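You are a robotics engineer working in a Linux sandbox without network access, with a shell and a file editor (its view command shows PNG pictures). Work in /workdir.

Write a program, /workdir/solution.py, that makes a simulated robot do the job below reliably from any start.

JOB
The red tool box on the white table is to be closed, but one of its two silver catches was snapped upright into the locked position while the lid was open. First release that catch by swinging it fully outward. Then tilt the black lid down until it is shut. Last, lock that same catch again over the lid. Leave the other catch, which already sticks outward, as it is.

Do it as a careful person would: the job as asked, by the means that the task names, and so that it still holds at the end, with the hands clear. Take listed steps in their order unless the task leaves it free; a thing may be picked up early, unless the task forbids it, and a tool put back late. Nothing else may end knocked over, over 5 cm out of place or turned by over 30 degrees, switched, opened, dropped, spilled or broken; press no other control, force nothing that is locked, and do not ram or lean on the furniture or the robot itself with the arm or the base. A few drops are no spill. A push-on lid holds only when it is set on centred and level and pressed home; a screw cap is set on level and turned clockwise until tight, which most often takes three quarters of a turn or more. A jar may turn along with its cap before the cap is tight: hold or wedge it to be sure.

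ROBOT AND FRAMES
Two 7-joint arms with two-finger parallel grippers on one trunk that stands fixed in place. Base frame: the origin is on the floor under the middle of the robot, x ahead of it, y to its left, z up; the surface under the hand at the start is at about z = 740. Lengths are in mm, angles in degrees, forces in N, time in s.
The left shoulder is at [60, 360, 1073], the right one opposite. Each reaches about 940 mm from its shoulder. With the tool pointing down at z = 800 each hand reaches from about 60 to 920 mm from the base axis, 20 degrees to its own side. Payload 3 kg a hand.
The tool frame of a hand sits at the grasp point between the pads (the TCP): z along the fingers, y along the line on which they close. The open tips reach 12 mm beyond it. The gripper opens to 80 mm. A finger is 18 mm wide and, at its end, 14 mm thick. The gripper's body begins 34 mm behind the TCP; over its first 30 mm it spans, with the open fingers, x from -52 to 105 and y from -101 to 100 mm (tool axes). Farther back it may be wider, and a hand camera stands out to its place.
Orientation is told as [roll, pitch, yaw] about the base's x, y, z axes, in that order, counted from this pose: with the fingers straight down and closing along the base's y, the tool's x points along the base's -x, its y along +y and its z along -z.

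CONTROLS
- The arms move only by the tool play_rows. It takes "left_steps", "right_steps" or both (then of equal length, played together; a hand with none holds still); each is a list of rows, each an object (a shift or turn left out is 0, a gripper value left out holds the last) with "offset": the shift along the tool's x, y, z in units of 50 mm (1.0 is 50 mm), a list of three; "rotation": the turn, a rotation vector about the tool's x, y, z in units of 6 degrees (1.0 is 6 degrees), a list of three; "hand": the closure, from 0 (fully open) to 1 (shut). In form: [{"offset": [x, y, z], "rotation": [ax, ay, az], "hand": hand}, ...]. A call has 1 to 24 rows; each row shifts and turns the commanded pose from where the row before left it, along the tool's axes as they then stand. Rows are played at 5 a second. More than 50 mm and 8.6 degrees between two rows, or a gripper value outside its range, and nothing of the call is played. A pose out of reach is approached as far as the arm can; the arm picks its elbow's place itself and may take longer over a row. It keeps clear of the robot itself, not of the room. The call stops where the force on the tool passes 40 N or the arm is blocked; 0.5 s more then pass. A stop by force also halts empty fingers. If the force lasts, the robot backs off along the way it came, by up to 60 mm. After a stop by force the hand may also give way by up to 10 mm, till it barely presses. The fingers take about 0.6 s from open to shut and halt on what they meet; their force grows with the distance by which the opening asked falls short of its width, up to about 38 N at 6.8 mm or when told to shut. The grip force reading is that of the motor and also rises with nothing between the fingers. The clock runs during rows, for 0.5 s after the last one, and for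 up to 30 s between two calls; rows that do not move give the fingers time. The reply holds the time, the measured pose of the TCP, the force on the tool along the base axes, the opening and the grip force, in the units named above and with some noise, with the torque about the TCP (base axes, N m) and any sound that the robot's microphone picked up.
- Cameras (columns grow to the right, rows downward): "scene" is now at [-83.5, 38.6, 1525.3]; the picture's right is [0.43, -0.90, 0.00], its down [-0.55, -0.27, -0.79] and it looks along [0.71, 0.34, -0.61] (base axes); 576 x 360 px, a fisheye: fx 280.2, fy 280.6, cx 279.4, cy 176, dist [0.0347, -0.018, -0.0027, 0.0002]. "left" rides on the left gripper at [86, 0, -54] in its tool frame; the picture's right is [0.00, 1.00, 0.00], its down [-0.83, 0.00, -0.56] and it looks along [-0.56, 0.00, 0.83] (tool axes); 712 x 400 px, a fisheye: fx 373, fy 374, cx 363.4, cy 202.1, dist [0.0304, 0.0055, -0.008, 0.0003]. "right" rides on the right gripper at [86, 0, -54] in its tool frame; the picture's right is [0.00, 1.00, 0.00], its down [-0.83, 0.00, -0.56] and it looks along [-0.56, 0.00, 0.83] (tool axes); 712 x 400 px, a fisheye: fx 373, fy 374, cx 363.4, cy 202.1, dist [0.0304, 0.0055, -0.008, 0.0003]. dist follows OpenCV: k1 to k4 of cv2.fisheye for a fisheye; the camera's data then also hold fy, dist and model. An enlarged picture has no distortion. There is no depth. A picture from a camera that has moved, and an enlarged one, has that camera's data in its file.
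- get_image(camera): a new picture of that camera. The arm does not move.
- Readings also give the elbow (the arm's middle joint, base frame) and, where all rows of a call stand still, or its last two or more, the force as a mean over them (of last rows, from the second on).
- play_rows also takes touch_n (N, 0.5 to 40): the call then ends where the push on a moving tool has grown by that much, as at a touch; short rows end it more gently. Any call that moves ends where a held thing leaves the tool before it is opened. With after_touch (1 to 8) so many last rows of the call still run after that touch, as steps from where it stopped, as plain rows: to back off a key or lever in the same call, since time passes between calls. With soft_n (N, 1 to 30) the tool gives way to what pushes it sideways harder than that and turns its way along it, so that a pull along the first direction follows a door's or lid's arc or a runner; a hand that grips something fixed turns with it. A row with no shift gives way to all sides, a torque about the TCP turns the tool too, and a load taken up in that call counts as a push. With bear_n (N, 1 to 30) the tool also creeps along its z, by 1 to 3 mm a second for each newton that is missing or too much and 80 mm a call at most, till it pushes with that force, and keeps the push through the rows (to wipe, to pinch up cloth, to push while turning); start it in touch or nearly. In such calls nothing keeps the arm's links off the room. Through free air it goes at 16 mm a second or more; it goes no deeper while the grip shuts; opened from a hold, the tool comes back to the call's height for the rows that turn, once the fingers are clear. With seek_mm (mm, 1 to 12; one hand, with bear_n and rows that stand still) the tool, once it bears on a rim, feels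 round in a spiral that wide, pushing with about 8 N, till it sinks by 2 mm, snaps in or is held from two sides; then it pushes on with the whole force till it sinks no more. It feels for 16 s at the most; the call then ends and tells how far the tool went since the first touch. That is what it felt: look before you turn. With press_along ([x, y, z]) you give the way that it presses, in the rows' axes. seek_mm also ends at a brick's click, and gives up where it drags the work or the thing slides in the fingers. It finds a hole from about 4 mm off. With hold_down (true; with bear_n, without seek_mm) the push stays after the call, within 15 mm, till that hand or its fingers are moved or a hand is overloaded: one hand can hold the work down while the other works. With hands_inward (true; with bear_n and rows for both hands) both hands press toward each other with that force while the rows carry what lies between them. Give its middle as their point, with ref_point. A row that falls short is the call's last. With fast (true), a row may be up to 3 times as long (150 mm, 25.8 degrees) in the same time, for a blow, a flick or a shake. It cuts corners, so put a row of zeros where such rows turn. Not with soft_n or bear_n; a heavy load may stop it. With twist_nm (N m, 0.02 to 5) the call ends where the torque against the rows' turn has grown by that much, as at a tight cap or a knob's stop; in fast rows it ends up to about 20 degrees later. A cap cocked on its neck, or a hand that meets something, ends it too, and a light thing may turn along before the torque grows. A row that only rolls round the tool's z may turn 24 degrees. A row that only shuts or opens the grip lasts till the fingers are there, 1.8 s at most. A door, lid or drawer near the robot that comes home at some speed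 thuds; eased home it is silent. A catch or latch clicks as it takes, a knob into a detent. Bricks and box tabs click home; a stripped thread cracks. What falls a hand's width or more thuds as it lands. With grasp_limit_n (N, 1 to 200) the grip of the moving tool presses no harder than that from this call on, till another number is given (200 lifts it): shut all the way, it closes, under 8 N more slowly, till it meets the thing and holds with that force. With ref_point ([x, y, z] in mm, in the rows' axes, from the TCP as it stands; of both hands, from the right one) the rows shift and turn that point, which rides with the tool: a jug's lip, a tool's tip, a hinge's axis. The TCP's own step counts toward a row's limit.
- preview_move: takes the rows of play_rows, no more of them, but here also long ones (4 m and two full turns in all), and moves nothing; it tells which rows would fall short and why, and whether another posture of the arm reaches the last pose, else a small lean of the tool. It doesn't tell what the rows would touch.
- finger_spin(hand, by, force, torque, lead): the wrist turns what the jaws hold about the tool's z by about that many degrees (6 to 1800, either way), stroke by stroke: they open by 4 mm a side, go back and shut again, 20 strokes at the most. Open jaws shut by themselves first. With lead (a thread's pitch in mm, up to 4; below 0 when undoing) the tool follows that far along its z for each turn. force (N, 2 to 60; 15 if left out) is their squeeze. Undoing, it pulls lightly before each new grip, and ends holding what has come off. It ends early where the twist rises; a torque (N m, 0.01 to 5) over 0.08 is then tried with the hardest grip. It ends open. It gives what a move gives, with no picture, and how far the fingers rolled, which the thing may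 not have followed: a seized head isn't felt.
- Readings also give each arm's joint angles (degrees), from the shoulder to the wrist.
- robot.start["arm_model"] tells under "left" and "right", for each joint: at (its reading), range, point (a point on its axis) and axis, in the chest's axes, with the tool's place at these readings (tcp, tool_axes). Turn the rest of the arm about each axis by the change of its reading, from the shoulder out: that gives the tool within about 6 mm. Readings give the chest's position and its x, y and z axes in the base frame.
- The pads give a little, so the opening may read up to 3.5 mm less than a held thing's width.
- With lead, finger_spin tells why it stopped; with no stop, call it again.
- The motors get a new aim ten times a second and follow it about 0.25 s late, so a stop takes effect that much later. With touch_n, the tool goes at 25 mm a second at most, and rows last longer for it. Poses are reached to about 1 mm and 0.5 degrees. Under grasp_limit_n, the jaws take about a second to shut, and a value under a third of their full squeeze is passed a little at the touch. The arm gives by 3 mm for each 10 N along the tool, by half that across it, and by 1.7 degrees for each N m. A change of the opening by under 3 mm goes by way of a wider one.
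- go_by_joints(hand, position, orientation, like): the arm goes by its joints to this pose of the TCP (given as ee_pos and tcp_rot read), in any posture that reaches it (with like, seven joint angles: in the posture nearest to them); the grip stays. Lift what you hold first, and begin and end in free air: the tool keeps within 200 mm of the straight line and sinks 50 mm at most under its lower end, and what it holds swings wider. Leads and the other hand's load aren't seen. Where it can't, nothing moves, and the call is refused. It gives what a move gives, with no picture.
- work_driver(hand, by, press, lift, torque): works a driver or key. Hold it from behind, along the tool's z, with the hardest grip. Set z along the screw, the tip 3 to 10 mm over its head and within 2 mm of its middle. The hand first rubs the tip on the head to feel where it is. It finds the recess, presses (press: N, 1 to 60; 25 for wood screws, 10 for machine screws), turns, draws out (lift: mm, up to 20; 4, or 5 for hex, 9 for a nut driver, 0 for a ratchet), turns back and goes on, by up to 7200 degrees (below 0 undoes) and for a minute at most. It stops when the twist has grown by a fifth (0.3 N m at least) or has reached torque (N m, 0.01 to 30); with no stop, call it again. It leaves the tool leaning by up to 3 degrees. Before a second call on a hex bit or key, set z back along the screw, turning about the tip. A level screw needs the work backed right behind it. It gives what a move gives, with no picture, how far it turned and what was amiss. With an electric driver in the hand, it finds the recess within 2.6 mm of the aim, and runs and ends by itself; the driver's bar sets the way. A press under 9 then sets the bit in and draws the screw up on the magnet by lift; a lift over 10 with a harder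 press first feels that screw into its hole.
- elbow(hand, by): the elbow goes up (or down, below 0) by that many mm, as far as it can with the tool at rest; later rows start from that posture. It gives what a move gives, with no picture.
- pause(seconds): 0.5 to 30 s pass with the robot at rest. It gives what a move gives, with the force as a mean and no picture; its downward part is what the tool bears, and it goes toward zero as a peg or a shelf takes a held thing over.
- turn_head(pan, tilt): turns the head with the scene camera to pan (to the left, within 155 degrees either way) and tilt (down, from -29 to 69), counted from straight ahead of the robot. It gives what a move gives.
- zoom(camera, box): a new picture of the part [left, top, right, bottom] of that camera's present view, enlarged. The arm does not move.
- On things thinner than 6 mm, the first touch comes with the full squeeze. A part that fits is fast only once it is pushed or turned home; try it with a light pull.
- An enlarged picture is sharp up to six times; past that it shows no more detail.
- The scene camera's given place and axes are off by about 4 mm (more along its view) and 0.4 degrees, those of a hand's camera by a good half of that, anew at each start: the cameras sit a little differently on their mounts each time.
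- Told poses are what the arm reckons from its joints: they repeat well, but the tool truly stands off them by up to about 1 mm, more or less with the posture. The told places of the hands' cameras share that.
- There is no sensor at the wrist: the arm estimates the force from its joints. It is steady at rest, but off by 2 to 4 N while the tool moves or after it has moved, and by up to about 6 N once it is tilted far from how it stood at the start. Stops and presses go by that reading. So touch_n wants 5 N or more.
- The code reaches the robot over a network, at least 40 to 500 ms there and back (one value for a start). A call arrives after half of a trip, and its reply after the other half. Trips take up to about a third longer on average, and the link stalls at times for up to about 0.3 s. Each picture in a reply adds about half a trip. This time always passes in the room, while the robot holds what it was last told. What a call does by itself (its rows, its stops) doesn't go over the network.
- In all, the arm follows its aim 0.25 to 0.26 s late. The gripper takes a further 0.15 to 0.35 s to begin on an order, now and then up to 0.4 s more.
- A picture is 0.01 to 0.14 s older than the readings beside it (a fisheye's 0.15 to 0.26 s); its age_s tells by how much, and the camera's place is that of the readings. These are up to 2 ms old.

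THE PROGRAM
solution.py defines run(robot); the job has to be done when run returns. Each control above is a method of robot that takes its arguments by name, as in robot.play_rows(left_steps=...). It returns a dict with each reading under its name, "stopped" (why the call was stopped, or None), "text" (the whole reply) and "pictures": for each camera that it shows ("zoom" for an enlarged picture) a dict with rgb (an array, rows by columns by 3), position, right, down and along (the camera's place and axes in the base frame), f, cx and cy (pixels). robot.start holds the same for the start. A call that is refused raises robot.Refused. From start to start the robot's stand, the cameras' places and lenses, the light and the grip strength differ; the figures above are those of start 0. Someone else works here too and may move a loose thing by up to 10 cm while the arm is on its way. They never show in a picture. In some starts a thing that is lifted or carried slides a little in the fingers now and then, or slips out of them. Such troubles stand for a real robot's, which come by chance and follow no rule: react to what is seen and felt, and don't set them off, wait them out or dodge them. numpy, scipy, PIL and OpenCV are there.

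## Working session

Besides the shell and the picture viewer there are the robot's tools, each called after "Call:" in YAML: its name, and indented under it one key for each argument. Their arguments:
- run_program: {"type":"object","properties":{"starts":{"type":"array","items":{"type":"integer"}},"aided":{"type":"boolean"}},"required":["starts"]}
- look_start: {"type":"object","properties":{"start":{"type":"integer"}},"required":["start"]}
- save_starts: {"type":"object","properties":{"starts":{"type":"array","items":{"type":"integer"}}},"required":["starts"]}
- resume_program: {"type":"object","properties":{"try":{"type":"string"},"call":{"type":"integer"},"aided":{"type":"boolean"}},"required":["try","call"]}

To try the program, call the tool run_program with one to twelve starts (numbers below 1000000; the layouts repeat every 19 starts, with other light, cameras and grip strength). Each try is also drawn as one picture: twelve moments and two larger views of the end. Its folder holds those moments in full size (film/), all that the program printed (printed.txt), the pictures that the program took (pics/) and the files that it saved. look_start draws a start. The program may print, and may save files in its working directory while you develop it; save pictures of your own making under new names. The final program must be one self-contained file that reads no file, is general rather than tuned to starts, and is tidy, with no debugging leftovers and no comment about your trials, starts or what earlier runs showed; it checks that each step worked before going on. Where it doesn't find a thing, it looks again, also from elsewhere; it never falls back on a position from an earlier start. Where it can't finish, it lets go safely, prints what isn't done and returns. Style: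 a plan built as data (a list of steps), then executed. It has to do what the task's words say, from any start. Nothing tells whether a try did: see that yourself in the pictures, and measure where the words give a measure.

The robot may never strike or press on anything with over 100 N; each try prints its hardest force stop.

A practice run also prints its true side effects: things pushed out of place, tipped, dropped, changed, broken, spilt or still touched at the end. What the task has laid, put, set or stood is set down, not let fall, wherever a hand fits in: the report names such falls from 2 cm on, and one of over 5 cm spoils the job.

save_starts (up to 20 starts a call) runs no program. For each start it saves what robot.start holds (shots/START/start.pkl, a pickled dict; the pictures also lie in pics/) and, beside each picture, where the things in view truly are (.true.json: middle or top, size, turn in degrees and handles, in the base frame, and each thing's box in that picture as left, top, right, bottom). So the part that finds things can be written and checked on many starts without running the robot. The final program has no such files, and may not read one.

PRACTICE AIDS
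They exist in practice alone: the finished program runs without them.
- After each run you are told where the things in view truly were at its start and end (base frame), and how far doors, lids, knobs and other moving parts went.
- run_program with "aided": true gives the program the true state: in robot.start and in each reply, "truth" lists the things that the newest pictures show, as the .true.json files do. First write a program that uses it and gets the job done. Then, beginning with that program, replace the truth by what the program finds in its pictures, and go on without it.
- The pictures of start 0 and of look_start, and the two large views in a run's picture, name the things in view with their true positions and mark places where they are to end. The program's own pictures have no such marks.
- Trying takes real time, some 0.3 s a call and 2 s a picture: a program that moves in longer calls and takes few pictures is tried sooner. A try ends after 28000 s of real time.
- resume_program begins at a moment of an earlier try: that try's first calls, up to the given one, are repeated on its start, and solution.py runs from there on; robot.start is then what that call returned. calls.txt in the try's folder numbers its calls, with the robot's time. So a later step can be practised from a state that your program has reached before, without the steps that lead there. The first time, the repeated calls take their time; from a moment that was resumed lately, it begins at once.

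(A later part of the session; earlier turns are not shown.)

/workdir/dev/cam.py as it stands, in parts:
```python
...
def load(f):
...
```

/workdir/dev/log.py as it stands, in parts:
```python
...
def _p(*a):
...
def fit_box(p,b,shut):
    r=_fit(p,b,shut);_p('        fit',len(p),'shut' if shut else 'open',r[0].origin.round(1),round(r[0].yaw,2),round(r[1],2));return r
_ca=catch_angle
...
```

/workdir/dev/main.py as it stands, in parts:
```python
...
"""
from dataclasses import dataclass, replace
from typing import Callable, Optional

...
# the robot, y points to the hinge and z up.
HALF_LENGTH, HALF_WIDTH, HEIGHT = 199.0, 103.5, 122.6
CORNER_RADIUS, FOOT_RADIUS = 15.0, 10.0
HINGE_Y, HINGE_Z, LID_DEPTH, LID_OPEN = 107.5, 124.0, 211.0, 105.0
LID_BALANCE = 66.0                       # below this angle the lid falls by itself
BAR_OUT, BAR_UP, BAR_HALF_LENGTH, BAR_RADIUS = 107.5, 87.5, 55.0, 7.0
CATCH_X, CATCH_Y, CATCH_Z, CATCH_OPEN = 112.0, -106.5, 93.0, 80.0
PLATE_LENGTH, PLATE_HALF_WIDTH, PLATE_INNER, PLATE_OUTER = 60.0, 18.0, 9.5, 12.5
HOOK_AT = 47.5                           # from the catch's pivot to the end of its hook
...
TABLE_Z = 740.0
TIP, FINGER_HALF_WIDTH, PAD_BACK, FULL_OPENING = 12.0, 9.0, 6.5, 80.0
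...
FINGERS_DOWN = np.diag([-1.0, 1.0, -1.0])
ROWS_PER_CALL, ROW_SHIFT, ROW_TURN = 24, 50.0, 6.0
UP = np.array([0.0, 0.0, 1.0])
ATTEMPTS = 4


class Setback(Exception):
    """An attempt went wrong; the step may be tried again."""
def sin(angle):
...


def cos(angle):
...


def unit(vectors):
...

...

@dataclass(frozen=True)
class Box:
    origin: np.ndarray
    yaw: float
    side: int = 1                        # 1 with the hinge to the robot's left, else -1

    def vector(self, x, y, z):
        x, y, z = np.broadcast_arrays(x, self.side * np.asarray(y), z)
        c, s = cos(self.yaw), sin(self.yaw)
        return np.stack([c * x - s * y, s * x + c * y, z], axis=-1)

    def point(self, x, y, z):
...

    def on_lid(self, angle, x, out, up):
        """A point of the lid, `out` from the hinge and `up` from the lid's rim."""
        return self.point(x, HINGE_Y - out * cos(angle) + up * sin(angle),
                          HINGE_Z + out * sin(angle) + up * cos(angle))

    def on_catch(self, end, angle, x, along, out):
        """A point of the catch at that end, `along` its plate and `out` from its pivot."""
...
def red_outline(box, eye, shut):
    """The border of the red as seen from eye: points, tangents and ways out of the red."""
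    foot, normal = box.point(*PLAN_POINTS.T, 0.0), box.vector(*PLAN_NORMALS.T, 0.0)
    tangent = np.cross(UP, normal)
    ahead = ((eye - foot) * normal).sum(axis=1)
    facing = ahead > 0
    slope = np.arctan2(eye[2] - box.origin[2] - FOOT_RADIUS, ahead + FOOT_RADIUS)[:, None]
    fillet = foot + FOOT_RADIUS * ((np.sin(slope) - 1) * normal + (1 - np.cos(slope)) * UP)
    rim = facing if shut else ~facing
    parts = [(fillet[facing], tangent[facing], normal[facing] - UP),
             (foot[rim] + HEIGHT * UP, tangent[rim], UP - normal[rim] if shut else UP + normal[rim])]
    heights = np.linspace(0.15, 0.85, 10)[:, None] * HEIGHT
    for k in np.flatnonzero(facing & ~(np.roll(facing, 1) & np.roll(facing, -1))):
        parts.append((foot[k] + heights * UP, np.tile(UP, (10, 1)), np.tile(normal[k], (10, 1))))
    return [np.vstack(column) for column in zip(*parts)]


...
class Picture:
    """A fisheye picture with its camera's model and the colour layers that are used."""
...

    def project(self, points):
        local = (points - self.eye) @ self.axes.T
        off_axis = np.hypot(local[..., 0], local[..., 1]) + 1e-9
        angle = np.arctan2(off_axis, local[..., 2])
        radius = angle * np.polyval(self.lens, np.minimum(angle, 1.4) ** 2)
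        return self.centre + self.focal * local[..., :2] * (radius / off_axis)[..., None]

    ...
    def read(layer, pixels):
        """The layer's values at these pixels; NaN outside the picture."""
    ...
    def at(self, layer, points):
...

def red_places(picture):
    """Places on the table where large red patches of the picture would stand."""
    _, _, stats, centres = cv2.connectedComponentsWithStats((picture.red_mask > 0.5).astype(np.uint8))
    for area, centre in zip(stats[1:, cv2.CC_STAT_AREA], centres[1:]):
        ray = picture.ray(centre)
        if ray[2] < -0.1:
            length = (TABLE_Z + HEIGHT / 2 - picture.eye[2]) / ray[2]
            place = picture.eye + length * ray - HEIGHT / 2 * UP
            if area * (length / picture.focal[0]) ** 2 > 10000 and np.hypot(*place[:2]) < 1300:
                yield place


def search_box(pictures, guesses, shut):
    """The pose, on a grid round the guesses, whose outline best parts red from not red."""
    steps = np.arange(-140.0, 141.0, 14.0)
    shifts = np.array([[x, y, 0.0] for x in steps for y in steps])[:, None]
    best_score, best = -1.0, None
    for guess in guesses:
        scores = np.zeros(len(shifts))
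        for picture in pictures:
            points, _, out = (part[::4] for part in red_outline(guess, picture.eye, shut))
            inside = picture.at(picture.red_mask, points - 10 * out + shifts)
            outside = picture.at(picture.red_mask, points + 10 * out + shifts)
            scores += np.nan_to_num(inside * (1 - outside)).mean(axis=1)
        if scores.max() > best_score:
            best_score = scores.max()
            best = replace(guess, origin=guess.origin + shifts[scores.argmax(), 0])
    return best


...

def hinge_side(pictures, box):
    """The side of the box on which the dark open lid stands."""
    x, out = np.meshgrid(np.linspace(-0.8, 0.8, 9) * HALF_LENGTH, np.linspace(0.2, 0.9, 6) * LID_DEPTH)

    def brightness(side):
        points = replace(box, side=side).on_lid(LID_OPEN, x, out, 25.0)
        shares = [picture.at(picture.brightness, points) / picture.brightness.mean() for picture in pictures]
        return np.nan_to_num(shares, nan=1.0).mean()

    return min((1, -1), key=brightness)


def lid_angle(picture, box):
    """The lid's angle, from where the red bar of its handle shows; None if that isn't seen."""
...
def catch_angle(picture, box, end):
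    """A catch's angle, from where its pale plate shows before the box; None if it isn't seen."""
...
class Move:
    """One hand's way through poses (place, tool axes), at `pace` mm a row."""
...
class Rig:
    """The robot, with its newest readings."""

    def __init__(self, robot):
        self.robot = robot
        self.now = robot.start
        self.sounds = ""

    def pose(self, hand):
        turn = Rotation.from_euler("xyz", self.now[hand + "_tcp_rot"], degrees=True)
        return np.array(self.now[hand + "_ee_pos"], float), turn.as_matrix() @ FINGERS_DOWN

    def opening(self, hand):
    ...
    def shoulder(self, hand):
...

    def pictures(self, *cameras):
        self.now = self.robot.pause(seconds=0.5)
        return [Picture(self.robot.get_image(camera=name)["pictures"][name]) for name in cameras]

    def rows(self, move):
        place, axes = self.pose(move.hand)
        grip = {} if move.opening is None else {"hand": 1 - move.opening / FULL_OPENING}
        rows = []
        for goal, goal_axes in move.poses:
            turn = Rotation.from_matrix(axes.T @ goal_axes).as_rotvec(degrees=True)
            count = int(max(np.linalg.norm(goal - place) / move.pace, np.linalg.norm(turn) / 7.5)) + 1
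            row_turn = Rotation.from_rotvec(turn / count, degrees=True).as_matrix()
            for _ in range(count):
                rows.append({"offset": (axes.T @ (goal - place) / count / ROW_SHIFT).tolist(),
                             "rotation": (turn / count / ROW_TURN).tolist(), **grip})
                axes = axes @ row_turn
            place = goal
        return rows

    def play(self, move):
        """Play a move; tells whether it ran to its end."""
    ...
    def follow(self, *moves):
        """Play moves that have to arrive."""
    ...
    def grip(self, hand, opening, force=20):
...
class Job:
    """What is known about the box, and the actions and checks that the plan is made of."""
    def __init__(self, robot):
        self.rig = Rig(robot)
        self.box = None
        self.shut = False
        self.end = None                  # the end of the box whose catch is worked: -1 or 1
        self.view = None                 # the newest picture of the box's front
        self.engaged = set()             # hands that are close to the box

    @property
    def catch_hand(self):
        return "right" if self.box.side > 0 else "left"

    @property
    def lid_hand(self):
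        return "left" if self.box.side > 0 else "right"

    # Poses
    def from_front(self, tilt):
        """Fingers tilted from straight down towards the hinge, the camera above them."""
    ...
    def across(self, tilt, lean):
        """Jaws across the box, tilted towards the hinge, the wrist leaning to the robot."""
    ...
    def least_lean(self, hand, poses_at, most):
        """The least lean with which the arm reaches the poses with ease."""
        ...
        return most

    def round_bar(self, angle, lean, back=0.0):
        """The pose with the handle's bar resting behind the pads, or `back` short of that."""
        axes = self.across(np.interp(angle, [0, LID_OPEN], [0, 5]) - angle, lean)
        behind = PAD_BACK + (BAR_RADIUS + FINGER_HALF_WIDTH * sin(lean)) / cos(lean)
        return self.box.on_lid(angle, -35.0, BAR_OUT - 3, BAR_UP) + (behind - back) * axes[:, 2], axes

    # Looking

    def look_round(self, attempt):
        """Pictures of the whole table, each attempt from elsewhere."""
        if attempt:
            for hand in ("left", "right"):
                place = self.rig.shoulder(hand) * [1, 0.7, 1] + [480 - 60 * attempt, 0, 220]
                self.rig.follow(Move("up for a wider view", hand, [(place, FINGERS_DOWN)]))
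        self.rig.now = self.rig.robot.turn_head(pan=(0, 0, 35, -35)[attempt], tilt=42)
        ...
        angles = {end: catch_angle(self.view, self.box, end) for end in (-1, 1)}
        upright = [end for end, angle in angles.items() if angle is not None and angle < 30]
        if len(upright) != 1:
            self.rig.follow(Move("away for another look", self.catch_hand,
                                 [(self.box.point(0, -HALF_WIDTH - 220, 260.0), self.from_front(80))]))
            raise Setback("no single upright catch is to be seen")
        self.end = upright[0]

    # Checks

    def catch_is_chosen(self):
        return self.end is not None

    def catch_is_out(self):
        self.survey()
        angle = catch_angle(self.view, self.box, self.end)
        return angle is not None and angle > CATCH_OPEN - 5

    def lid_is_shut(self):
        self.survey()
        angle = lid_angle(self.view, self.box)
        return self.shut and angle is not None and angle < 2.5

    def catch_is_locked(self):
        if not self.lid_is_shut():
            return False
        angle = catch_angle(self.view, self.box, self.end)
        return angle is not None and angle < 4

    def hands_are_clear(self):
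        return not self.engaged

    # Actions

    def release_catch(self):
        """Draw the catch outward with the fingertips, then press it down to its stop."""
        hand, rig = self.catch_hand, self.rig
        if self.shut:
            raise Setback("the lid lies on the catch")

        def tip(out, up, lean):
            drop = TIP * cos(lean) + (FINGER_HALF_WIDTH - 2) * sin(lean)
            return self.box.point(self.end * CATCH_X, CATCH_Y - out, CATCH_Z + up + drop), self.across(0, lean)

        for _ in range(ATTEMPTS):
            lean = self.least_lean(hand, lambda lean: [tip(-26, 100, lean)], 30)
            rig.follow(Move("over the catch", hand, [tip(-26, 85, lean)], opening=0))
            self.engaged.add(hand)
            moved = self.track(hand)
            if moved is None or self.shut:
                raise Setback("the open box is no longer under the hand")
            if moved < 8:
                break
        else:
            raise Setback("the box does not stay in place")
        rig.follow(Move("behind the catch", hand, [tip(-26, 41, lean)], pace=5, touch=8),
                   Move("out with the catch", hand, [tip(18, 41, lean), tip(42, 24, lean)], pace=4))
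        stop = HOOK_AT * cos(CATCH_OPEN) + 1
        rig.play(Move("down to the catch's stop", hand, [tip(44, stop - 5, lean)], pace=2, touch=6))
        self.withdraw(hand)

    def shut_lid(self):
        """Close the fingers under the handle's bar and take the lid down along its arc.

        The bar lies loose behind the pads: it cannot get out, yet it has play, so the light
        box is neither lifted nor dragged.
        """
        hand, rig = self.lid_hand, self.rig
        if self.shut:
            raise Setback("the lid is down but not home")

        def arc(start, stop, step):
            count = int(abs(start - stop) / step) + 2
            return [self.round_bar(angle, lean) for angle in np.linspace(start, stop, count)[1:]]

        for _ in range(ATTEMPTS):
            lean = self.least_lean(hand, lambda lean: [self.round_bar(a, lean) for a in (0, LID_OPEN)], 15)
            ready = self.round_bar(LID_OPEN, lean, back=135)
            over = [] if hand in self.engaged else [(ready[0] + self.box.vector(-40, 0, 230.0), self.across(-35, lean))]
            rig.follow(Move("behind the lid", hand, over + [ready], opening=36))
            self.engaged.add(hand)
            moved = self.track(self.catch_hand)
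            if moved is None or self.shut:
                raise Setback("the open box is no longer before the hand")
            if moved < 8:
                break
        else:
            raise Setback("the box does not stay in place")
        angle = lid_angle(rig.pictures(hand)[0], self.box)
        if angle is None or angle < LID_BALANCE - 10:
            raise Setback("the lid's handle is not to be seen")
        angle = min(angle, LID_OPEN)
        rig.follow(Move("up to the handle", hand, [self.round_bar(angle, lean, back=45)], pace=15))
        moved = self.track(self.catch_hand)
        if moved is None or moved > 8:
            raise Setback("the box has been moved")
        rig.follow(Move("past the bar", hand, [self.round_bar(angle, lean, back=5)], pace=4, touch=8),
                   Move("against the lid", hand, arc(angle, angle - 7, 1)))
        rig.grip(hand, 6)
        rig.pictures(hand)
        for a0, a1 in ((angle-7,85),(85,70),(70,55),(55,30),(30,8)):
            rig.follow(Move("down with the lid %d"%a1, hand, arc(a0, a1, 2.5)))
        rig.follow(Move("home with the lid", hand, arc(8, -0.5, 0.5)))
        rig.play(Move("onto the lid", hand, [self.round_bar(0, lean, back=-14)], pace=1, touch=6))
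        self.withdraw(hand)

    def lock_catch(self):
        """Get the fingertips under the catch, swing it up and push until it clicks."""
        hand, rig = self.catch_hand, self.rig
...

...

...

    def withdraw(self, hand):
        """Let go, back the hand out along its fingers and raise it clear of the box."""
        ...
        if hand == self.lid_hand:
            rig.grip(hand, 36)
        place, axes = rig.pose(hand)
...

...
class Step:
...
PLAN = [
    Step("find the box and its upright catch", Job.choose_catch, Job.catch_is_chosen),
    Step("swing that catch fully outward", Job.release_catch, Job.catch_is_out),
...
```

View /workdir/dev/v.png

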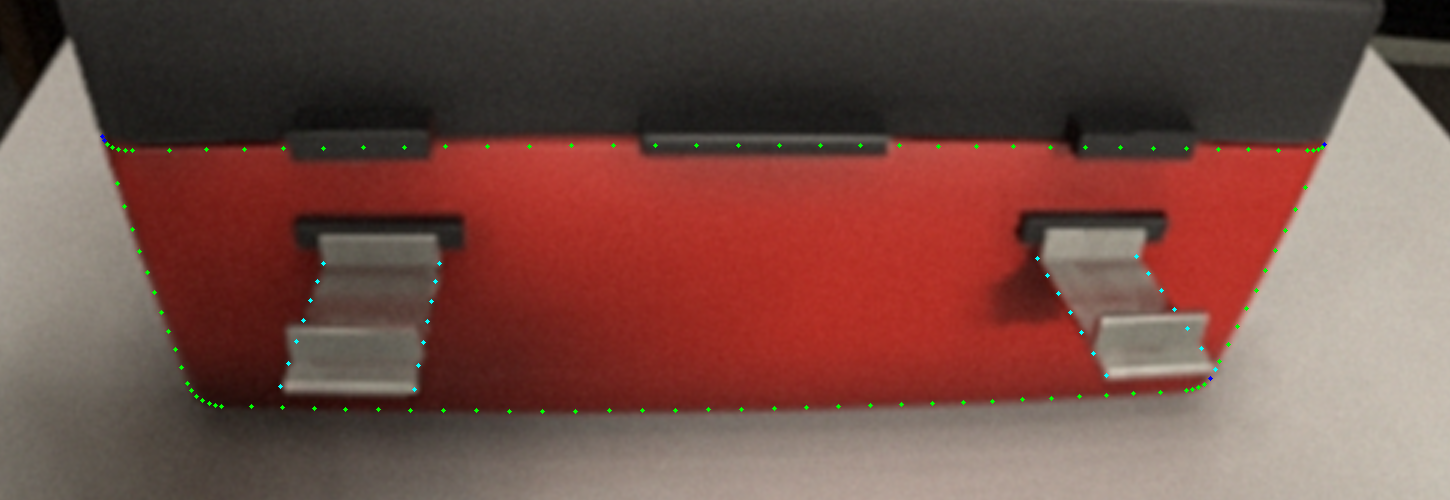

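```bash
cd /workdir/dev; cp main.py main_v1.py; python - <<'EOF'
s=open('main.py').read()
def rep(a,b,cnt=1):
    global s
    assert s.count(a)>=1,a
    s=s.replace(a,b)
def between(a,b,new):
    global s
    i=s.index(a);j=s.index(b,i);s=s[:i]+new+s[j:]

rep('from dataclasses import dataclass, replace\n','from copy import copy\nfrom dataclasses import dataclass, replace\n')
rep('HALF_LENGTH, HALF_WIDTH, HEIGHT = 199.0, 103.5, 122.6','HALF_LENGTH, HALF_WIDTH, HEIGHT, SEAM = 199.0, 103.5, 122.6, 125.0')
rep('''    def on_lid(self''','''    def local(self, points):
        return (points - self.origin) @ self.vector(*np.eye(3)).T

    def moved(self, change):
        """The box shifted by change[:3] and turned by change[3]."""
        return replace(self, origin=self.origin + change[:3], yaw=self.yaw + change[3])

    def on_lid(self''')
between("    rim = facing if shut else ~facing","    heights =",'''    rim, height, inward = (facing, SEAM, 1) if shut else (~facing, HEIGHT, -1)
    parts = [(fillet[facing], tangent[facing], normal[facing] - UP),
             (foot[rim] + height * UP, tangent[rim], UP - inward * normal[rim])]
''')
rep('''    def project(self, points):''','''    def remounted(self, mount):
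        """The picture with its camera shifted by mount[:3] and turned by mount[3:], in its own axes."""
        picture = copy(self)
        picture.eye = self.eye + mount[:3] @ self.axes
        picture.axes = Rotation.from_rotvec(mount[3:], degrees=True).as_matrix() @ self.axes
        return picture

    def project(self, points):''')
between('def search_box(','def hinge_side(','''def search_box(picture, guesses, shut):
    """The pose, on a grid round the guesses, whose outline best parts red from not red."""
    steps = np.arange(-140.0, 141.0, 14.0)
    shifts = np.array([[x, y, 0.0] for x in steps for y in steps])
    scores = []
    for guess in guesses:
        points, _, outs = (part[::4, None] for part in red_outline(guess, picture.eye, shut))
        inside, outside = (picture.at(picture.red_mask, points + k * outs + shifts) for k in (-10, 10))
        scores.append(np.nan_to_num(inside * (1 - outside)).sum(axis=0) / max(len(points), 1))
    guess, shift = np.unravel_index(np.argmax(scores), np.shape(scores))
    return guesses[guess].moved(np.append(shifts[shift], 0.0))


class Edges:
    """The edges of the red that a picture shows within span mm of the box's outline."""

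    def __init__(self, picture, box, shut, span):
        points, tangents, outs = red_outline(box, picture.eye, shut)
        pixels = picture.project(points)
        normals = unit(picture.project(points + tangents) - pixels)[:, ::-1] * [-1, 1]
        normals *= np.sign(((picture.project(points + outs) - pixels) * normals).sum(axis=1))[:, None]
        distance = np.linalg.norm(box.point(0, 0, HEIGHT / 2) - picture.eye)
        reach = max(3, round(span * picture.focal[0] / distance))
        offsets = np.arange(-reach - 3, reach + 3.25, 0.5)
        lines = pixels[:, None] + offsets[:, None] * normals[:, None]
        red, redness = picture.read(picture.red, lines), picture.read(picture.redness, lines)
        drop = np.nan_to_num(red[:, 4:-8] - red[:, 8:-4])
        plausible = (redness[:, :-12] > 0.4) & (redness[:, 12:] < 0.3) & (drop > 5)
        rows, peak = np.arange(len(points)), (drop * plausible).argmax(axis=1).clip(1, drop.shape[1] - 2)
        before, top, after = (drop[rows, peak + k] for k in (-1, 0, 1))
        fraction = np.clip(0.5 * (before - after) / np.minimum(before - 2 * top + after, -1e-6), -1, 1)
        found = plausible[rows, peak]
        self.points, self.normals = box.local(points[found]), normals[found]
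        self.pixels = (pixels + (offsets[peak + 6] + 0.5 * fraction)[:, None] * normals)[found]
        self.in_view = np.isfinite(red).all(axis=1).sum()

    def misfit(self, picture, box):
        return ((picture.project(box.point(*self.points.T)) - self.pixels) * self.normals).sum(axis=1)


def robust_fit(misfit, unknowns):
    return least_squares(misfit, np.zeros(unknowns), loss="soft_l1", f_scale=0.5)


def fit_box(picture, box, shut):
    """Refine a pose on the edges of the red. Gives it and the share of the outline that fits."""
    for span in (16, 8, 4):
        edges = Edges(picture, box, shut, span)
        if len(edges.points) < 30:
            return box, 0.0
        fit = robust_fit(lambda change: edges.misfit(picture, box.moved(change)), 4)
        box = box.moved(fit.x)
    return box, (np.abs(fit.fun) < 1.5).sum() / max(edges.in_view, 1)


def locate(picture, guesses, states):
    """The best fit near one of the guesses: its share, the box and whether its lid is down."""
    sights = [Sight(0.0, None, False, picture)]
    for shut in states if guesses else ():
        box, share = fit_box(picture, search_box(picture, guesses, shut), shut)
        if abs(box.origin[2] - TABLE_Z) < 30:
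            sights.append(Sight(share, box, shut, picture))
    return max(sights, key=lambda sight: sight.share)


def fit_mount(sights):
    """How far a hand's camera sits off its told place, from sights of the resting box.

    Gives the camera's shift and turn, and the median misfit that is left, in pixels.
    """
    box = sights[-1].box
    edges = [Edges(sight.picture, sight.box, sight.shut, 4) for sight in sights]

    def misfit(change):
        mount = change[4:]
        return np.concatenate([mount / MOUNT_PLAY] + [
            found.misfit(sight.picture.remounted(mount), box.moved(change)) for found, sight in zip(edges, sights)])

    fit = robust_fit(misfit, 10)
    return fit.x[4:], np.median(np.abs(fit.fun))


''')
rep('''def red_places(picture):''','''@dataclass(frozen=True)
class Sight:
    """The box as one picture shows it."""
    share: float                         # of the outline in view, how much fits
    box: Optional[Box]
    shut: bool
    picture: Picture


def red_places(picture):''')
rep('UP = np.array','MOUNT_PLAY = np.repeat([6.0, 0.8], 3)    # how far a camera may sit off: shift and turn\nUP = np.array')
rep('''        self.sounds = ""

    def pose''','''        self.sounds = ""
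        self.mounts = {}

    def pose''')
between('    def pictures(self','    def rows(','''    def picture(self, camera):
        self.now = self.robot.pause(seconds=0.5)
        picture = Picture(self.robot.get_image(camera=camera)["pictures"][camera])
        return picture.remounted(self.mounts.get(camera, np.zeros(6)))

''')
between('    def __init__(self, robot):\n        self.rig = Rig','    @property','''    def __init__(self, robot):
        self.rig = Rig(robot)
        self.box = None
        self.sight = None                # the newest sight of the whole box
        self.end = None                  # the end of the box whose catch is worked: -1 or 1
        self.engaged = set()             # hands that are close to the box

''')
between('    # Looking','    # Checks','''    def front_view(self):
        return self.box.point(50.0 * (self.end or -1), -HALF_WIDTH - 205, 217.0), self.from_front(84)

    # Looking

    def look_round(self, attempt):
        """Pictures of the whole table, each attempt from elsewhere."""
        if attempt:
            for hand in ("left", "right"):
                place = self.rig.shoulder(hand) * [1, 0.7, 1] + [480 - 60 * attempt, 0, 220]
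                self.rig.follow(Move("up for a wider view", hand, [(place, FINGERS_DOWN)]))
        self.rig.now = self.rig.robot.turn_head(pan=(0, 0, 35, -35)[attempt], tilt=42)
        return [self.rig.picture(camera) for camera in ("scene", "left", "right")]

    def find_box(self):
        """Find the box anywhere on the table."""
        for attempt in range(4):
            pictures = self.look_round(attempt)
            states = (False,) if self.box is None else (False, True)
            sights = [locate(picture, [Box(place, yaw) for place in red_places(picture)
                                       for yaw in np.arange(-60.0, 61.0, 6.0)], states) for picture in pictures]
            sight = max(sights, key=lambda sight: sight.share)
            if sight.share > GOOD_SHARE:
                side = hinge_side(pictures, sight.box) if self.box is None else self.box.side
                self.box = replace(sight.box, side=side)
                return
        raise Setback("the tool box is not to be seen")

    def look_from(self, view):
        """Take the catch hand's camera to a view of the box, and follow the box if it has moved."""
        hand = self.catch_hand
        for _ in range(ATTEMPTS):
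            if np.linalg.norm(view()[0] - self.rig.pose(hand)[0]) > 15:
                self.rig.follow(Move("to look at the box", hand, [view()], opening=0))
            guesses = [self.box.moved([0, 0, 0, turn]) for turn in np.arange(-30.0, 31.0, 6.0)]
            sight = locate(self.rig.picture(hand), guesses, (False, True))
            if sight.share < GOOD_SHARE:
                self.find_box()
                continue
            moved = self.box.distance(sight.box)
            self.box, self.sight = sight.box, sight
            if moved < 30:
                return sight
        raise Setback("no steady view of the box")

    def confirm_place(self):
        """A last look with the catch hand's camera, just before a hand goes in."""
        box, share = fit_box(self.rig.picture(self.catch_hand), self.box, self.sight.shut)
        if share < GOOD_SHARE or self.box.distance(box) > 6:
            raise Setback("the box is no longer where it was seen")

    def calibrate(self):
        """Learn how the catch hand's camera sits on its mount, from views that look three ways."""
        views = [lambda: (self.box.point(-230.0, -150.0, 400.0), self.across(0, 0)),
                 lambda: (self.box.point(-50.0, -130.0, 380.0), self.from_front(40)),
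                 self.front_view]
        mount, misfit = fit_mount([self.look_from(view) for view in views])
        if misfit > 0.5 or np.abs(mount / MOUNT_PLAY).max() > 2.5:
            raise Setback("the views of the box do not agree")
        self.rig.mounts[self.catch_hand] = mount

    def choose_catch(self):
        """Tell the upright catch from the one that sticks out."""
        picture = self.look_from(self.front_view).picture
        angles = {end: catch_angle(picture, self.box, end) for end in (-1, 1)}
        upright = [end for end, angle in angles.items() if angle is not None and angle < 30]
        if len(upright) != 1:
            self.rig.follow(Move("away for another look", self.catch_hand,
                                 [(self.box.point(0, -HALF_WIDTH - 220, 260.0), self.from_front(80))]))
            raise Setback("no single upright catch is to be seen")
        self.end = upright[0]

''')
between('    # Checks','    def withdraw(','''    # Checks

    def box_is_found(self):
        return self.box is not None

    def camera_is_calibrated(self):
        return self.catch_hand in self.rig.mounts

    def catch_is_chosen(self):
        return self.end is not None

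    def catch_is_out(self):
        angle = catch_angle(self.look_from(self.front_view).picture, self.box, self.end)
        return angle is not None and angle > CATCH_OPEN - 5

    def lid_is_shut(self):
        sight = self.look_from(self.front_view)
        angle = lid_angle(sight.picture, self.box)
        return sight.shut and angle is not None and angle < 2.5

    def catch_is_locked(self):
        if not self.lid_is_shut():
            return False
        angle = catch_angle(self.sight.picture, self.box, self.end)
        return angle is not None and angle < 4

    def hands_are_clear(self):
        return not self.engaged

    # Actions

    def release_catch(self):
        """Draw the catch outward with the fingertips, then press it down to its stop."""
        hand, rig = self.catch_hand, self.rig
        if self.sight.shut:
            raise Setback("the lid lies on the catch")

        def tip(out, up, lean, along=0.0):
            drop = TIP * cos(lean) + (FINGER_HALF_WIDTH - 2) * sin(lean)
            place = self.box.point(self.end * CATCH_X + along, CATCH_Y - out, CATCH_Z + up + drop)
            return place, self.across(0, lean)

        lean = self.least_lean(hand, lambda lean: [tip(-26, 85, lean)], 30)
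        self.engaged.add(hand)
        rig.follow(Move("close to the catch", hand, [tip(-26, 100, lean, along=-50)], opening=0))
        self.confirm_place()
        rig.follow(Move("over the catch", hand, [tip(-26, 80, lean)], pace=15),
                   Move("behind the catch", hand, [tip(-26, 41, lean)], pace=5, touch=8),
                   Move("out with the catch", hand, [tip(18, 41, lean), tip(42, 24, lean)], pace=4))
        stop = HOOK_AT * cos(CATCH_OPEN) + 1
        rig.play(Move("down to the catch's stop", hand, [tip(44, stop - 7, lean)], pace=2, touch=6))

    def shut_lid(self):
        """Close the fingers under the handle's bar and take the lid down along its arc.

        The bar lies loose behind the pads: it cannot get out, yet it has play, so the light
        box is neither lifted nor dragged.
        """
        hand, rig = self.lid_hand, self.rig
        if self.sight.shut:
            raise Setback("the lid is down but not home")
        lean = self.least_lean(hand, lambda lean: [self.round_bar(a, lean) for a in (0, LID_OPEN)], 15)

        def arc(start, stop, step):
            count = int(abs(start - stop) / step) + 2
            return [self.round_bar(angle, lean) for angle in np.linspace(start, stop, count)[1:]]

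        ready = self.round_bar(LID_OPEN, lean, back=135)
        over = ready[0] + self.box.vector(-40.0, 0, 230.0), self.across(-35, lean)
        self.engaged.add(hand)
        rig.follow(Move("behind the lid", hand, [over, ready], opening=LOOSE))
        self.confirm_place()
        angle = lid_angle(rig.picture(hand), self.box)
        if angle is None or angle < LID_BALANCE:
            raise Setback("the lid's handle is not to be seen")
        if angle > LID_OPEN - 4:
            angle = LID_OPEN
        rig.follow(Move("up to the handle", hand, [self.round_bar(angle, lean, back=45)], pace=15))
        self.confirm_place()
        rig.follow(Move("past the bar", hand, [self.round_bar(angle, lean, back=5)], pace=4, touch=8),
                   Move("against the lid", hand, arc(angle, angle - 7, 1)))
        rig.grip(hand, CAGED)
        if not self.holds_bar():
            raise Setback("the handle's bar is not behind the pads")
        try:
            rig.follow(Move("down with the lid", hand, arc(angle - 7, 8, 2.5)),
                       Move("home with the lid", hand, arc(8, -0.5, 0.5)))
        except Setback:
            reached = min(range(round(angle)), key=lambda a: np.linalg.norm(
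                self.round_bar(a, lean)[0] - rig.pose(hand)[0]))
            rig.play(Move("back up with the lid", hand, arc(reached, angle - 4, 2.5)))
            raise
        rig.play(Move("onto the lid", hand, [self.round_bar(0, lean, back=-14)], pace=1, touch=6))

    def holds_bar(self):
        """Whether the jaws are closer than the bar is thick and its red shows between them."""
        picture = self.rig.picture(self.lid_hand)
        place, axes = self.rig.pose(self.lid_hand)
        between = place + np.array([[x, y, -PAD_BACK - BAR_RADIUS] for x in (15, 25) for y in range(-12, 13, 2)]) @ axes.T
        return self.rig.opening(self.lid_hand) < 1.5 * BAR_RADIUS and np.nanmean(picture.at(picture.red_mask, between)) > 0.3

    def lock_catch(self):
        """Get the fingertips under the catch, swing it up and push until it clicks."""
        hand, rig = self.catch_hand, self.rig
        if not self.sight.shut:
            raise Setback("the lid is not down")

        def edge_at(angle, clear=0.0, back=0.0):
            """The pose with the fingertips' upper edge on the catch's outer face."""
            axes = self.from_front(55)
            edge = self.box.on_catch(self.end, angle, 0.0, HOOK_AT, PLATE_OUTER + clear)
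            return edge - FINGER_HALF_WIDTH * axes[:, 0] - (TIP + back) * axes[:, 2], axes

        self.engaged.add(hand)
        rig.follow(Move("before the catch", hand, [edge_at(CATCH_OPEN, 14, back=140)], opening=0))
        self.confirm_place()
        rig.follow(Move("up to the catch", hand, [edge_at(CATCH_OPEN, 14, back=50)], pace=15),
                   Move("under the catch", hand, [edge_at(CATCH_OPEN, 14)], pace=5, touch=8),
                   Move("up with the catch", hand, [edge_at(a) for a in np.arange(CATCH_OPEN, 9, -5)], pace=5))
        for angle in np.arange(3.0, -10.0, -2.0):
            if not rig.play(Move("home with the catch", hand, [edge_at(angle)], pace=1.5)) or "click" in rig.sounds:
                break

''')
rep("rig.grip(hand, 36)","rig.grip(hand, LOOSE)")
rep('ATTEMPTS = 4\n','LOOSE, CAGED = 36.0, 6.0                 # openings: to pass the bar, and to keep it in\nGOOD_SHARE = 0.6                         # of the outline in view, so much has to fit\nATTEMPTS = 4\n')
rep('''    Step("find the box and its upright catch", Job.choose_catch, Job.catch_is_chosen),''','''    Step("find the tool box", Job.find_box, Job.box_is_found),
    Step("calibrate the hand's camera on it", Job.calibrate, Job.camera_is_calibrated),
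    Step("pick out the upright catch", Job.choose_catch, Job.catch_is_chosen),''')
open('main.py','w').write(s)

l=open('log.py').read()
l=l.replace("_p('        fit',len(p),","_p('        fit',p.eye.round(),")
l+='''_fm=fit_mount
def fit_mount(s):
    r=_fm(s);_p('        mount',r[0].round(2),round(r[1],2));return r
_S={'n':0}
def _pic(s,c):
    s.now=s.robot.pause(seconds=0.5);r=s.robot.get_image(camera=c);_S['n']+=1
    _pk.dump((c,r['pictures'][c],{t['name']:t for t in r.get('truth',[])},{k:v for k,v in s.now.items() if k not in('pictures','truth')}),open(f"v{_S['n']:02d}.pkl",'wb'))
    _p('        picture',_S['n'],c)
    return Picture(r['pictures'][c]).remounted(s.mounts.get(c,np.zeros(6)))
Rig.picture=_pic
'''
open('log.py','w').write(l)
EOF
cat > t4.py <<'EOF'
import main as M,pickle,json,time,numpy as np
from dataclasses import replace
for s in range(19):
    d=pickle.load(open(f'../shots/{s}/start.pkl','rb'));t0=time.time()
    H=[t for t in json.load(open(f'../shots/{s}/pics/000_left.true.json'))['things'] if t['name']=='tool box lid'][0]['pivot']
    pics=[M.Picture(d['pictures'][c]) for c in('scene','left','right')]
    S=[M.locate(p,[M.Box(q,y) for q in M.red_places(p) for y in np.arange(-60.,61,6)],(False,)) for p in pics]
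    print(s,*[f"{round(x.share,2)} {(x.box.origin-[H[0],H[1]-107.5,740]).round()} {x.box.yaw:.1f} |" if x.box else 'None |' for x in S],round(time.time()-t0,1))
EOF
python t4.py
```

```text
0 1.0 [14.  1. -1.] 0.1 | 0.68 [-0. -1. -3.] 0.1 | 0.81 [5. 4. 1.] -0.2 | 0.7
1 1.0 [  6.   6. -11.] 0.3 | 0.89 [ 7.  0. -4.] 0.3 | 0.76 [ 3. -1. -2.] 0.2 | 0.6
2 1.0 [ 9.  5. -7.] 0.4 | 0.41 [  5. -23.  -8.] 0.5 | 0.84 [-4.  4. -1.] 0.2 | 0.5
3 1.0 [7. 4. 0.] -0.3 | 0.51 [ 10. -27. -10.] 0.2 | 0.69 [-7. -0.  3.] 0.1 | 0.6
4 1.0 [ 2.  0. -1.] -0.2 | 0.51 [-2. -3. -5.] 0.1 | 0.84 [0. 1. 0.] -0.2 | 0.5
5 1.0 [ 1. 11.  3.] 0.4 | 0.48 [  9. -29. -12.] 0.4 | 0.75 [ 0.  4. -0.] -0.1 | 0.4
6 1.0 [ 2. -0.  2.] 0.3 | 0.25 [ 10. -13. -15.] -0.4 | 0.66 [-3. -1. -4.] -0.1 | 0.6
7 1.0 [-3.  3. 10.] 0.3 | 0.86 [ 6. -5. -8.] 0.3 | 0.75 [ 7.  1. -4.] -0.0 | 0.6
8 1.0 [ 7. -2. -8.] -0.0 | 0.31 [  8. -13. -16.] 0.1 | 0.74 [-2.  1.  4.] -0.1 | 0.6
9 1.0 [  7.   5. -12.] -0.0 | 0.81 [ 4. -0. -8.] 0.3 | 0.94 [ 1.  1. -1.] 0.0 | 0.6
10 1.0 [-4.  8.  9.] 0.6 | 0.55 [  4.  -8. -13.] 0.4 | 0.84 [-1. -2. -2.] -0.0 | 0.6
11 1.0 [ 6. 11. -1.] 0.5 | 0.45 [ 12. -25. -12.] 0.3 | 0.86 [-2.  3. -2.] 0.3 | 0.5
12 1.0 [ 5.  9. -8.] 0.5 | 0.41 [ 12. -15. -13.] 0.2 | 0.7 [-0. -2.  3.] -0.0 | 0.6
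13 1.1 [ -8.   4. -10.] 0.5 | 0.49 [ 1.  2. -0.] 0.1 | 0.78 [ 2.  0. -1.] 0.0 | 0.7
14 1.0 [-0. -0.  1.] -0.3 | 0.56 [  9. -10.  -8.] 0.1 | 0.74 [-0. -0.  2.] -0.2 | 0.6
15 1.0 [4. 7. 6.] 0.4 | 0.56 [  8. -34.  -7.] -0.3 | 0.93 [-2.  0.  6.] 0.1 | 0.7
16 1.0 [ -3.  -4. -10.] 0.1 | 0.44 [ 11. -13.  -8.] 0.7 | 0.81 [-1. -2.  2.] -0.5 | 0.7
17 1.0 [-5. -1.  5.] 0.1 | 0.27 [ 12. -30. -25.] 2.0 | 0.84 [-4. -2.  1.] -0.2 | 0.7
18 1.0 [7. 8. 2.] 0.4 | 0.28 [  7. -37. -24.] 2.2 | 0.92 [ 5. -2. -8.] -0.1 | 0.7
```

```bash
cd /workdir; cat dev/main.py dev/log.py > solution.py; python -c "import solution"
```

```text
(no output)
```

Call:
run_program:
  starts: [0,3,20,2]
  aided: true

```text
start 0: the program ran to its end; ended at 79 s after 48 calls; force stops 0; side effects: none; picture: runs/008_start0/film.png
truly, at the start (base frame, mm): left tool box catch middle [688.0, -68.0, 865.0], turned to 0.0 degrees (shut 0.0, open 80.0); tool box lid middle [800.0, 225.0, 959.0], turned to 105.0 degrees (shut 0.0, open 105.0); game clock rocker middle [555.0, -337.0, 800.0], turned to -5.0 degrees (shut -5.0, open 5.0)
truly, at the end (base frame, mm): left tool box catch middle [688.0, -68.0, 865.0], turned to 0.0 degrees (shut 0.0, open 80.0); tool box lid middle [800.0, 225.0, 959.0], turned to 105.0 degrees (shut 0.0, open 105.0); elbow plus button middle [818.0, -244.0, 768.0], slid to -0.0 (shut 0.0, open 2.0); shoulder plus button middle [820.0, -276.0, 768.0], slid to -0.0 (shut 0.0, open 2.0); up button middle [816.0, -212.0, 768.0], slid to -0.0 (shut 0.0, open 2.0); elbow minus button middle [845.0, -243.0, 768.0], slid to -0.0 (shut 0.0, open 2.0); shoulder minus button middle [847.0, -275.0, 768.0], slid to -0.0 (shut 0.0, open 2.0); down button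 middle [843.0, -211.0, 768.0], slid to -0.0 (shut 0.0, open 2.0); save button middle [814.0, -176.0, 768.0], slid to -0.0 (shut 0.0, open 2.0); button pad middle [795.0, -226.0, 753.0], turned 93.0 degrees; go button middle [841.0, -175.0, 768.0], slid to -0.0 (shut 0.0, open 2.0); home button middle [877.0, -257.0, 768.0], slid to -0.0 (shut 0.0, open 2.0); game clock power switch middle [627.0, -282.0, 762.0], slid to 12.0 (shut 0.0, open 12.0); game clock time button middle [621.0, -340.0, 760.0], slid to -0.0 (shut 0.0, open 2.0); game clock rocker middle [555.0, -337.0, 800.0], turned to -5.0 degrees (shut -5.0, open 5.0); game clock reset button middle [617.0, -371.0, 760.0], slid to -0.0 (shut 0.0, open 2.0)
truly, parts that move: left tool box catch turns from 0 (shut) to 80 (open) degrees: 0 at the start, 0 to 0 on the way, 0 at the end; tool box lid turns from 0 (shut) to 105 (open) degrees: 105 at the start, 105 to 105 on the way, 105 at the end; game clock rocker turns from -5 (shut) to 5 (open) degrees: -5 at the start, -5 to -5 on the way, -5 at the end; game clock power switch slides from 0 (shut) to 12 (open) mm: 12 at the start, 12 to 12 on the way, 12 at the end; save button slides from 0 (shut) to 2 (open) mm: -0 at the start, -0 to -0 on the way, -0 at the end; game clock time button slides from 0 (shut) to 2 (open) mm: -0 at the start, -0 to -0 on the way, -0 at the end; up button slides from 0 (shut) to 2 (open) mm: -0 at the start, -0 to -0 on the way, -0 at the end; button pad power switch slides from 0 (shut) to 12 (open) mm: 12 at the start, 12 to 12 on the way, 12 at the end
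Done: find the tool box
Done: calibrate the hand's camera on it
Done: pick out the upright catch
swing that catch fully outward: the box is no longer where it was seen
swing that catch fully outward: the box is no longer where it was seen
swing that catch fully outward: the box is no longer where it was seen
swing that catch fully outward: the box is no longer where it was seen
Not done: swing that catch fully outward; tilt the lid down until it is shut; lock that catch over the lid; take the hands clear

start 3: the program ran to its end; ended at 109 s after 66 calls; force stops 0; side effects: none; picture: runs/008_start3/film.png
truly, at the start (base frame, mm): left tool box catch middle [638.0, -168.0, 865.0], turned to 0.0 degrees (shut 0.0, open 80.0); tool box lid middle [750.0, 125.0, 959.0], turned to 105.0 degrees (shut 0.0, open 105.0)
truly, at the end (base frame, mm): left tool box catch middle [638.0, -168.0, 865.0], turned to 0.0 degrees (shut 0.0, open 80.0); tool box lid middle [750.0, 125.0, 959.0], turned to 105.0 degrees (shut 0.0, open 105.0); elbow plus button middle [768.0, -344.0, 768.0], slid to -0.0 (shut 0.0, open 2.0); shoulder plus button middle [770.0, -376.0, 768.0], slid to -0.0 (shut 0.0, open 2.0); up button middle [766.0, -312.0, 768.0], slid to -0.0 (shut 0.0, open 2.0); button pad power switch middle [724.0, -271.0, 770.0], slid to 12.0 (shut 0.0, open 12.0); elbow minus button middle [795.0, -343.0, 768.0], slid to -0.0 (shut 0.0, open 2.0); shoulder minus button middle [797.0, -375.0, 768.0], slid to -0.0 (shut 0.0, open 2.0); down button middle [793.0, -311.0, 768.0], slid to -0.0 (shut 0.0, open 2.0); save button middle [764.0, -276.0, 768.0], slid to -0.0 (shut 0.0, open 2.0); button pad middle [745.0, -326.0, 753.0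], turned 93.0 degrees; go button middle [791.0, -275.0, 768.0], slid to -0.0 (shut 0.0, open 2.0); home button middle [827.0, -357.0, 768.0], slid to -0.0 (shut 0.0, open 2.0); game clock power switch middle [577.0, -382.0, 762.0], slid to 12.0 (shut 0.0, open 12.0); game clock time button middle [571.0, -440.0, 760.0], slid to -0.0 (shut 0.0, open 2.0); game clock rocker middle [505.0, -437.0, 800.0], turned to -5.0 degrees (shut -5.0, open 5.0)
truly, parts that move: left tool box catch turns from 0 (shut) to 80 (open) degrees: 0 at the start, 0 to 0 on the way, 0 at the end; tool box lid turns from 0 (shut) to 105 (open) degrees: 105 at the start, 105 to 105 on the way, 105 at the end; game clock rocker turns from -5 (shut) to 5 (open) degrees: -5 at the start, -5 to -5 on the way, -5 at the end; game clock power switch slides from 0 (shut) to 12 (open) mm: 12 at the start, 12 to 12 on the way, 12 at the end; button pad power switch slides from 0 (shut) to 12 (open) mm: 12 at the start, 12 to 12 on the way, 12 at the end; save button slides from 0 (shut) to 2 (open) mm: -0 at the start, -0 to -0 on the way, -0 at the end; right tool box catch turns from 0 (shut) to 80 (open) degrees: 80 at the start, 80 to 80 on the way, 80 at the end; go button slides from 0 (shut) to 2 (open) mm: -0 at the start, -0 to -0 on the way, -0 at the end
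Done: find the tool box
Done: calibrate the hand's camera on it
Done: pick out the upright catch
swing that catch fully outward: the box is no longer where it was seen
swing that catch fully outward: the box is no longer where it was seen
swing that catch fully outward: the box is no longer where it was seen
swing that catch fully outward: the box is no longer where it was seen
Not done: swing that catch fully outward; tilt the lid down until it is shut; lock that catch over the lid; take the hands clear

start 20: the program ran to its end; ended at 66 s after 48 calls; force stops 0; side effects: none; picture: runs/008_start20/film.png
truly, at the start (base frame, mm): left tool box catch middle [638.0, -118.0, 865.0], turned to 0.0 degrees (shut 0.0, open 80.0); tool box lid middle [750.0, 175.0, 959.0], turned to 105.0 degrees (shut 0.0, open 105.0)
truly, at the end (base frame, mm): left tool box catch middle [638.0, -118.0, 865.0], turned to 0.0 degrees (shut 0.0, open 80.0); tool box lid middle [750.0, 175.0, 959.0], turned to 105.0 degrees (shut 0.0, open 105.0); elbow plus button middle [768.0, -294.0, 768.0], slid to -0.0 (shut 0.0, open 2.0); shoulder plus button middle [770.0, -326.0, 768.0], slid to -0.0 (shut 0.0, open 2.0); up button middle [766.0, -262.0, 768.0], slid to -0.0 (shut 0.0, open 2.0); elbow minus button middle [795.0, -293.0, 768.0], slid to -0.0 (shut 0.0, open 2.0); shoulder minus button middle [797.0, -325.0, 768.0], slid to -0.0 (shut 0.0, open 2.0); down button middle [793.0, -261.0, 768.0], slid to -0.0 (shut 0.0, open 2.0); save button middle [764.0, -226.0, 768.0], slid to -0.0 (shut 0.0, open 2.0); button pad middle [745.0, -276.0, 753.0], turned 93.0 degrees; go button middle [791.0, -225.0, 768.0], slid to -0.0 (shut 0.0, open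 2.0); home button middle [827.0, -307.0, 768.0], slid to -0.0 (shut 0.0, open 2.0); game clock power switch middle [577.0, -332.0, 762.0], slid to 12.0 (shut 0.0, open 12.0); game clock time button middle [571.0, -390.0, 760.0], slid to -0.0 (shut 0.0, open 2.0); game clock rocker middle [505.0, -387.0, 800.0], turned to -5.0 degrees (shut -5.0, open 5.0); game clock reset button middle [567.0, -421.0, 760.0], slid to -0.0 (shut 0.0, open 2.0)
truly, parts that move: left tool box catch turns from 0 (shut) to 80 (open) degrees: 0 at the start, 0 to 0 on the way, 0 at the end; tool box lid turns from 0 (shut) to 105 (open) degrees: 105 at the start, 105 to 105 on the way, 105 at the end; game clock rocker turns from -5 (shut) to 5 (open) degrees: -5 at the start, -5 to -5 on the way, -5 at the end; game clock power switch slides from 0 (shut) to 12 (open) mm: 12 at the start, 12 to 12 on the way, 12 at the end; save button slides from 0 (shut) to 2 (open) mm: -0 at the start, -0 to -0 on the way, -0 at the end; button pad power switch slides from 0 (shut) to 12 (open) mm: 12 at the start, 12 to 12 on the way, 12 at the end; right tool box catch turns from 0 (shut) to 80 (open) degrees: 80 at the start, 80 to 80 on the way, 80 at the end; go button slides from 0 (shut) to 2 (open) mm: -0 at the start, -0 to -0 on the way, -0 at the end
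Done: find the tool box
Done: calibrate the hand's camera on it
Done: pick out the upright catch
swing that catch fully outward: the box is no longer where it was seen
swing that catch fully outward: the box is no longer where it was seen
swing that catch fully outward: the box is no longer where it was seen
swing that catch fully outward: the box is no longer where it was seen
Not done: swing that catch fully outward; tilt the lid down until it is shut; lock that catch over the lid; take the hands clear

start 2: the program ran to its end; ended at 71 s after 48 calls; force stops 0; side effects: none; picture: runs/008_start2/film.png
truly, at the start (base frame, mm): left tool box catch middle [588.0, -168.0, 865.0], turned to 0.0 degrees (shut 0.0, open 80.0); tool box lid middle [700.0, 125.0, 959.0], turned to 105.0 degrees (shut 0.0, open 105.0); game clock rocker middle [455.0, -437.0, 800.0], turned to -5.0 degrees (shut -5.0, open 5.0)
truly, at the end (base frame, mm): left tool box catch middle [588.0, -168.0, 865.0], turned to 0.0 degrees (shut 0.0, open 80.0); tool box lid middle [700.0, 125.0, 959.0], turned to 105.0 degrees (shut 0.0, open 105.0); elbow plus button middle [718.0, -344.0, 768.0], slid to -0.0 (shut 0.0, open 2.0); shoulder plus button middle [720.0, -376.0, 768.0], slid to -0.0 (shut 0.0, open 2.0); up button middle [716.0, -312.0, 768.0], slid to -0.0 (shut 0.0, open 2.0); button pad power switch middle [674.0, -271.0, 770.0], slid to 12.0 (shut 0.0, open 12.0); elbow minus button middle [745.0, -343.0, 768.0], slid to -0.0 (shut 0.0, open 2.0); shoulder minus button middle [747.0, -375.0, 768.0], slid to -0.0 (shut 0.0, open 2.0); down button middle [743.0, -311.0, 768.0], slid to -0.0 (shut 0.0, open 2.0); save button middle [714.0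, -276.0, 768.0], slid to -0.0 (shut 0.0, open 2.0); button pad middle [695.0, -326.0, 753.0], turned 93.0 degrees; go button middle [741.0, -275.0, 768.0], slid to -0.0 (shut 0.0, open 2.0); home button middle [777.0, -357.0, 768.0], slid to -0.0 (shut 0.0, open 2.0); game clock power switch middle [527.0, -382.0, 762.0], slid to 12.0 (shut 0.0, open 12.0); game clock time button middle [521.0, -440.0, 760.0], slid to -0.0 (shut 0.0, open 2.0); game clock rocker middle [455.0, -437.0, 800.0], turned to -5.0 degrees (shut -5.0, open 5.0)
truly, parts that move: left tool box catch turns from 0 (shut) to 80 (open) degrees: 0 at the start, 0 to 0 on the way, 0 at the end; tool box lid turns from 0 (shut) to 105 (open) degrees: 105 at the start, 105 to 105 on the way, 105 at the end; game clock rocker turns from -5 (shut) to 5 (open) degrees: -5 at the start, -5 to -5 on the way, -5 at the end; game clock power switch slides from 0 (shut) to 12 (open) mm: 12 at the start, 12 to 12 on the way, 12 at the end; button pad power switch slides from 0 (shut) to 12 (open) mm: 12 at the start, 12 to 12 on the way, 12 at the end; save button slides from 0 (shut) to 2 (open) mm: -0 at the start, -0 to -0 on the way, -0 at the end; game clock time button slides from 0 (shut) to 2 (open) mm: -0 at the start, -0 to -0 on the way, -0 at the end; right tool box catch turns from 0 (shut) to 80 (open) degrees: 80 at the start, 80 to 80 on the way, 80 at the end
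Done: find the tool box
Done: calibrate the hand's camera on it
Done: pick out the upright catch
swing that catch fully outward: the box is no longer where it was seen
swing that catch fully outward: the box is no longer where it was seen
swing that catch fully outward: the box is no longer where it was seen
swing that catch fully outward: the box is no longer where it was seen
Not done: swing that catch fully outward; tilt the lid down until it is shut; lock that catch over the lid; take the hands clear
```

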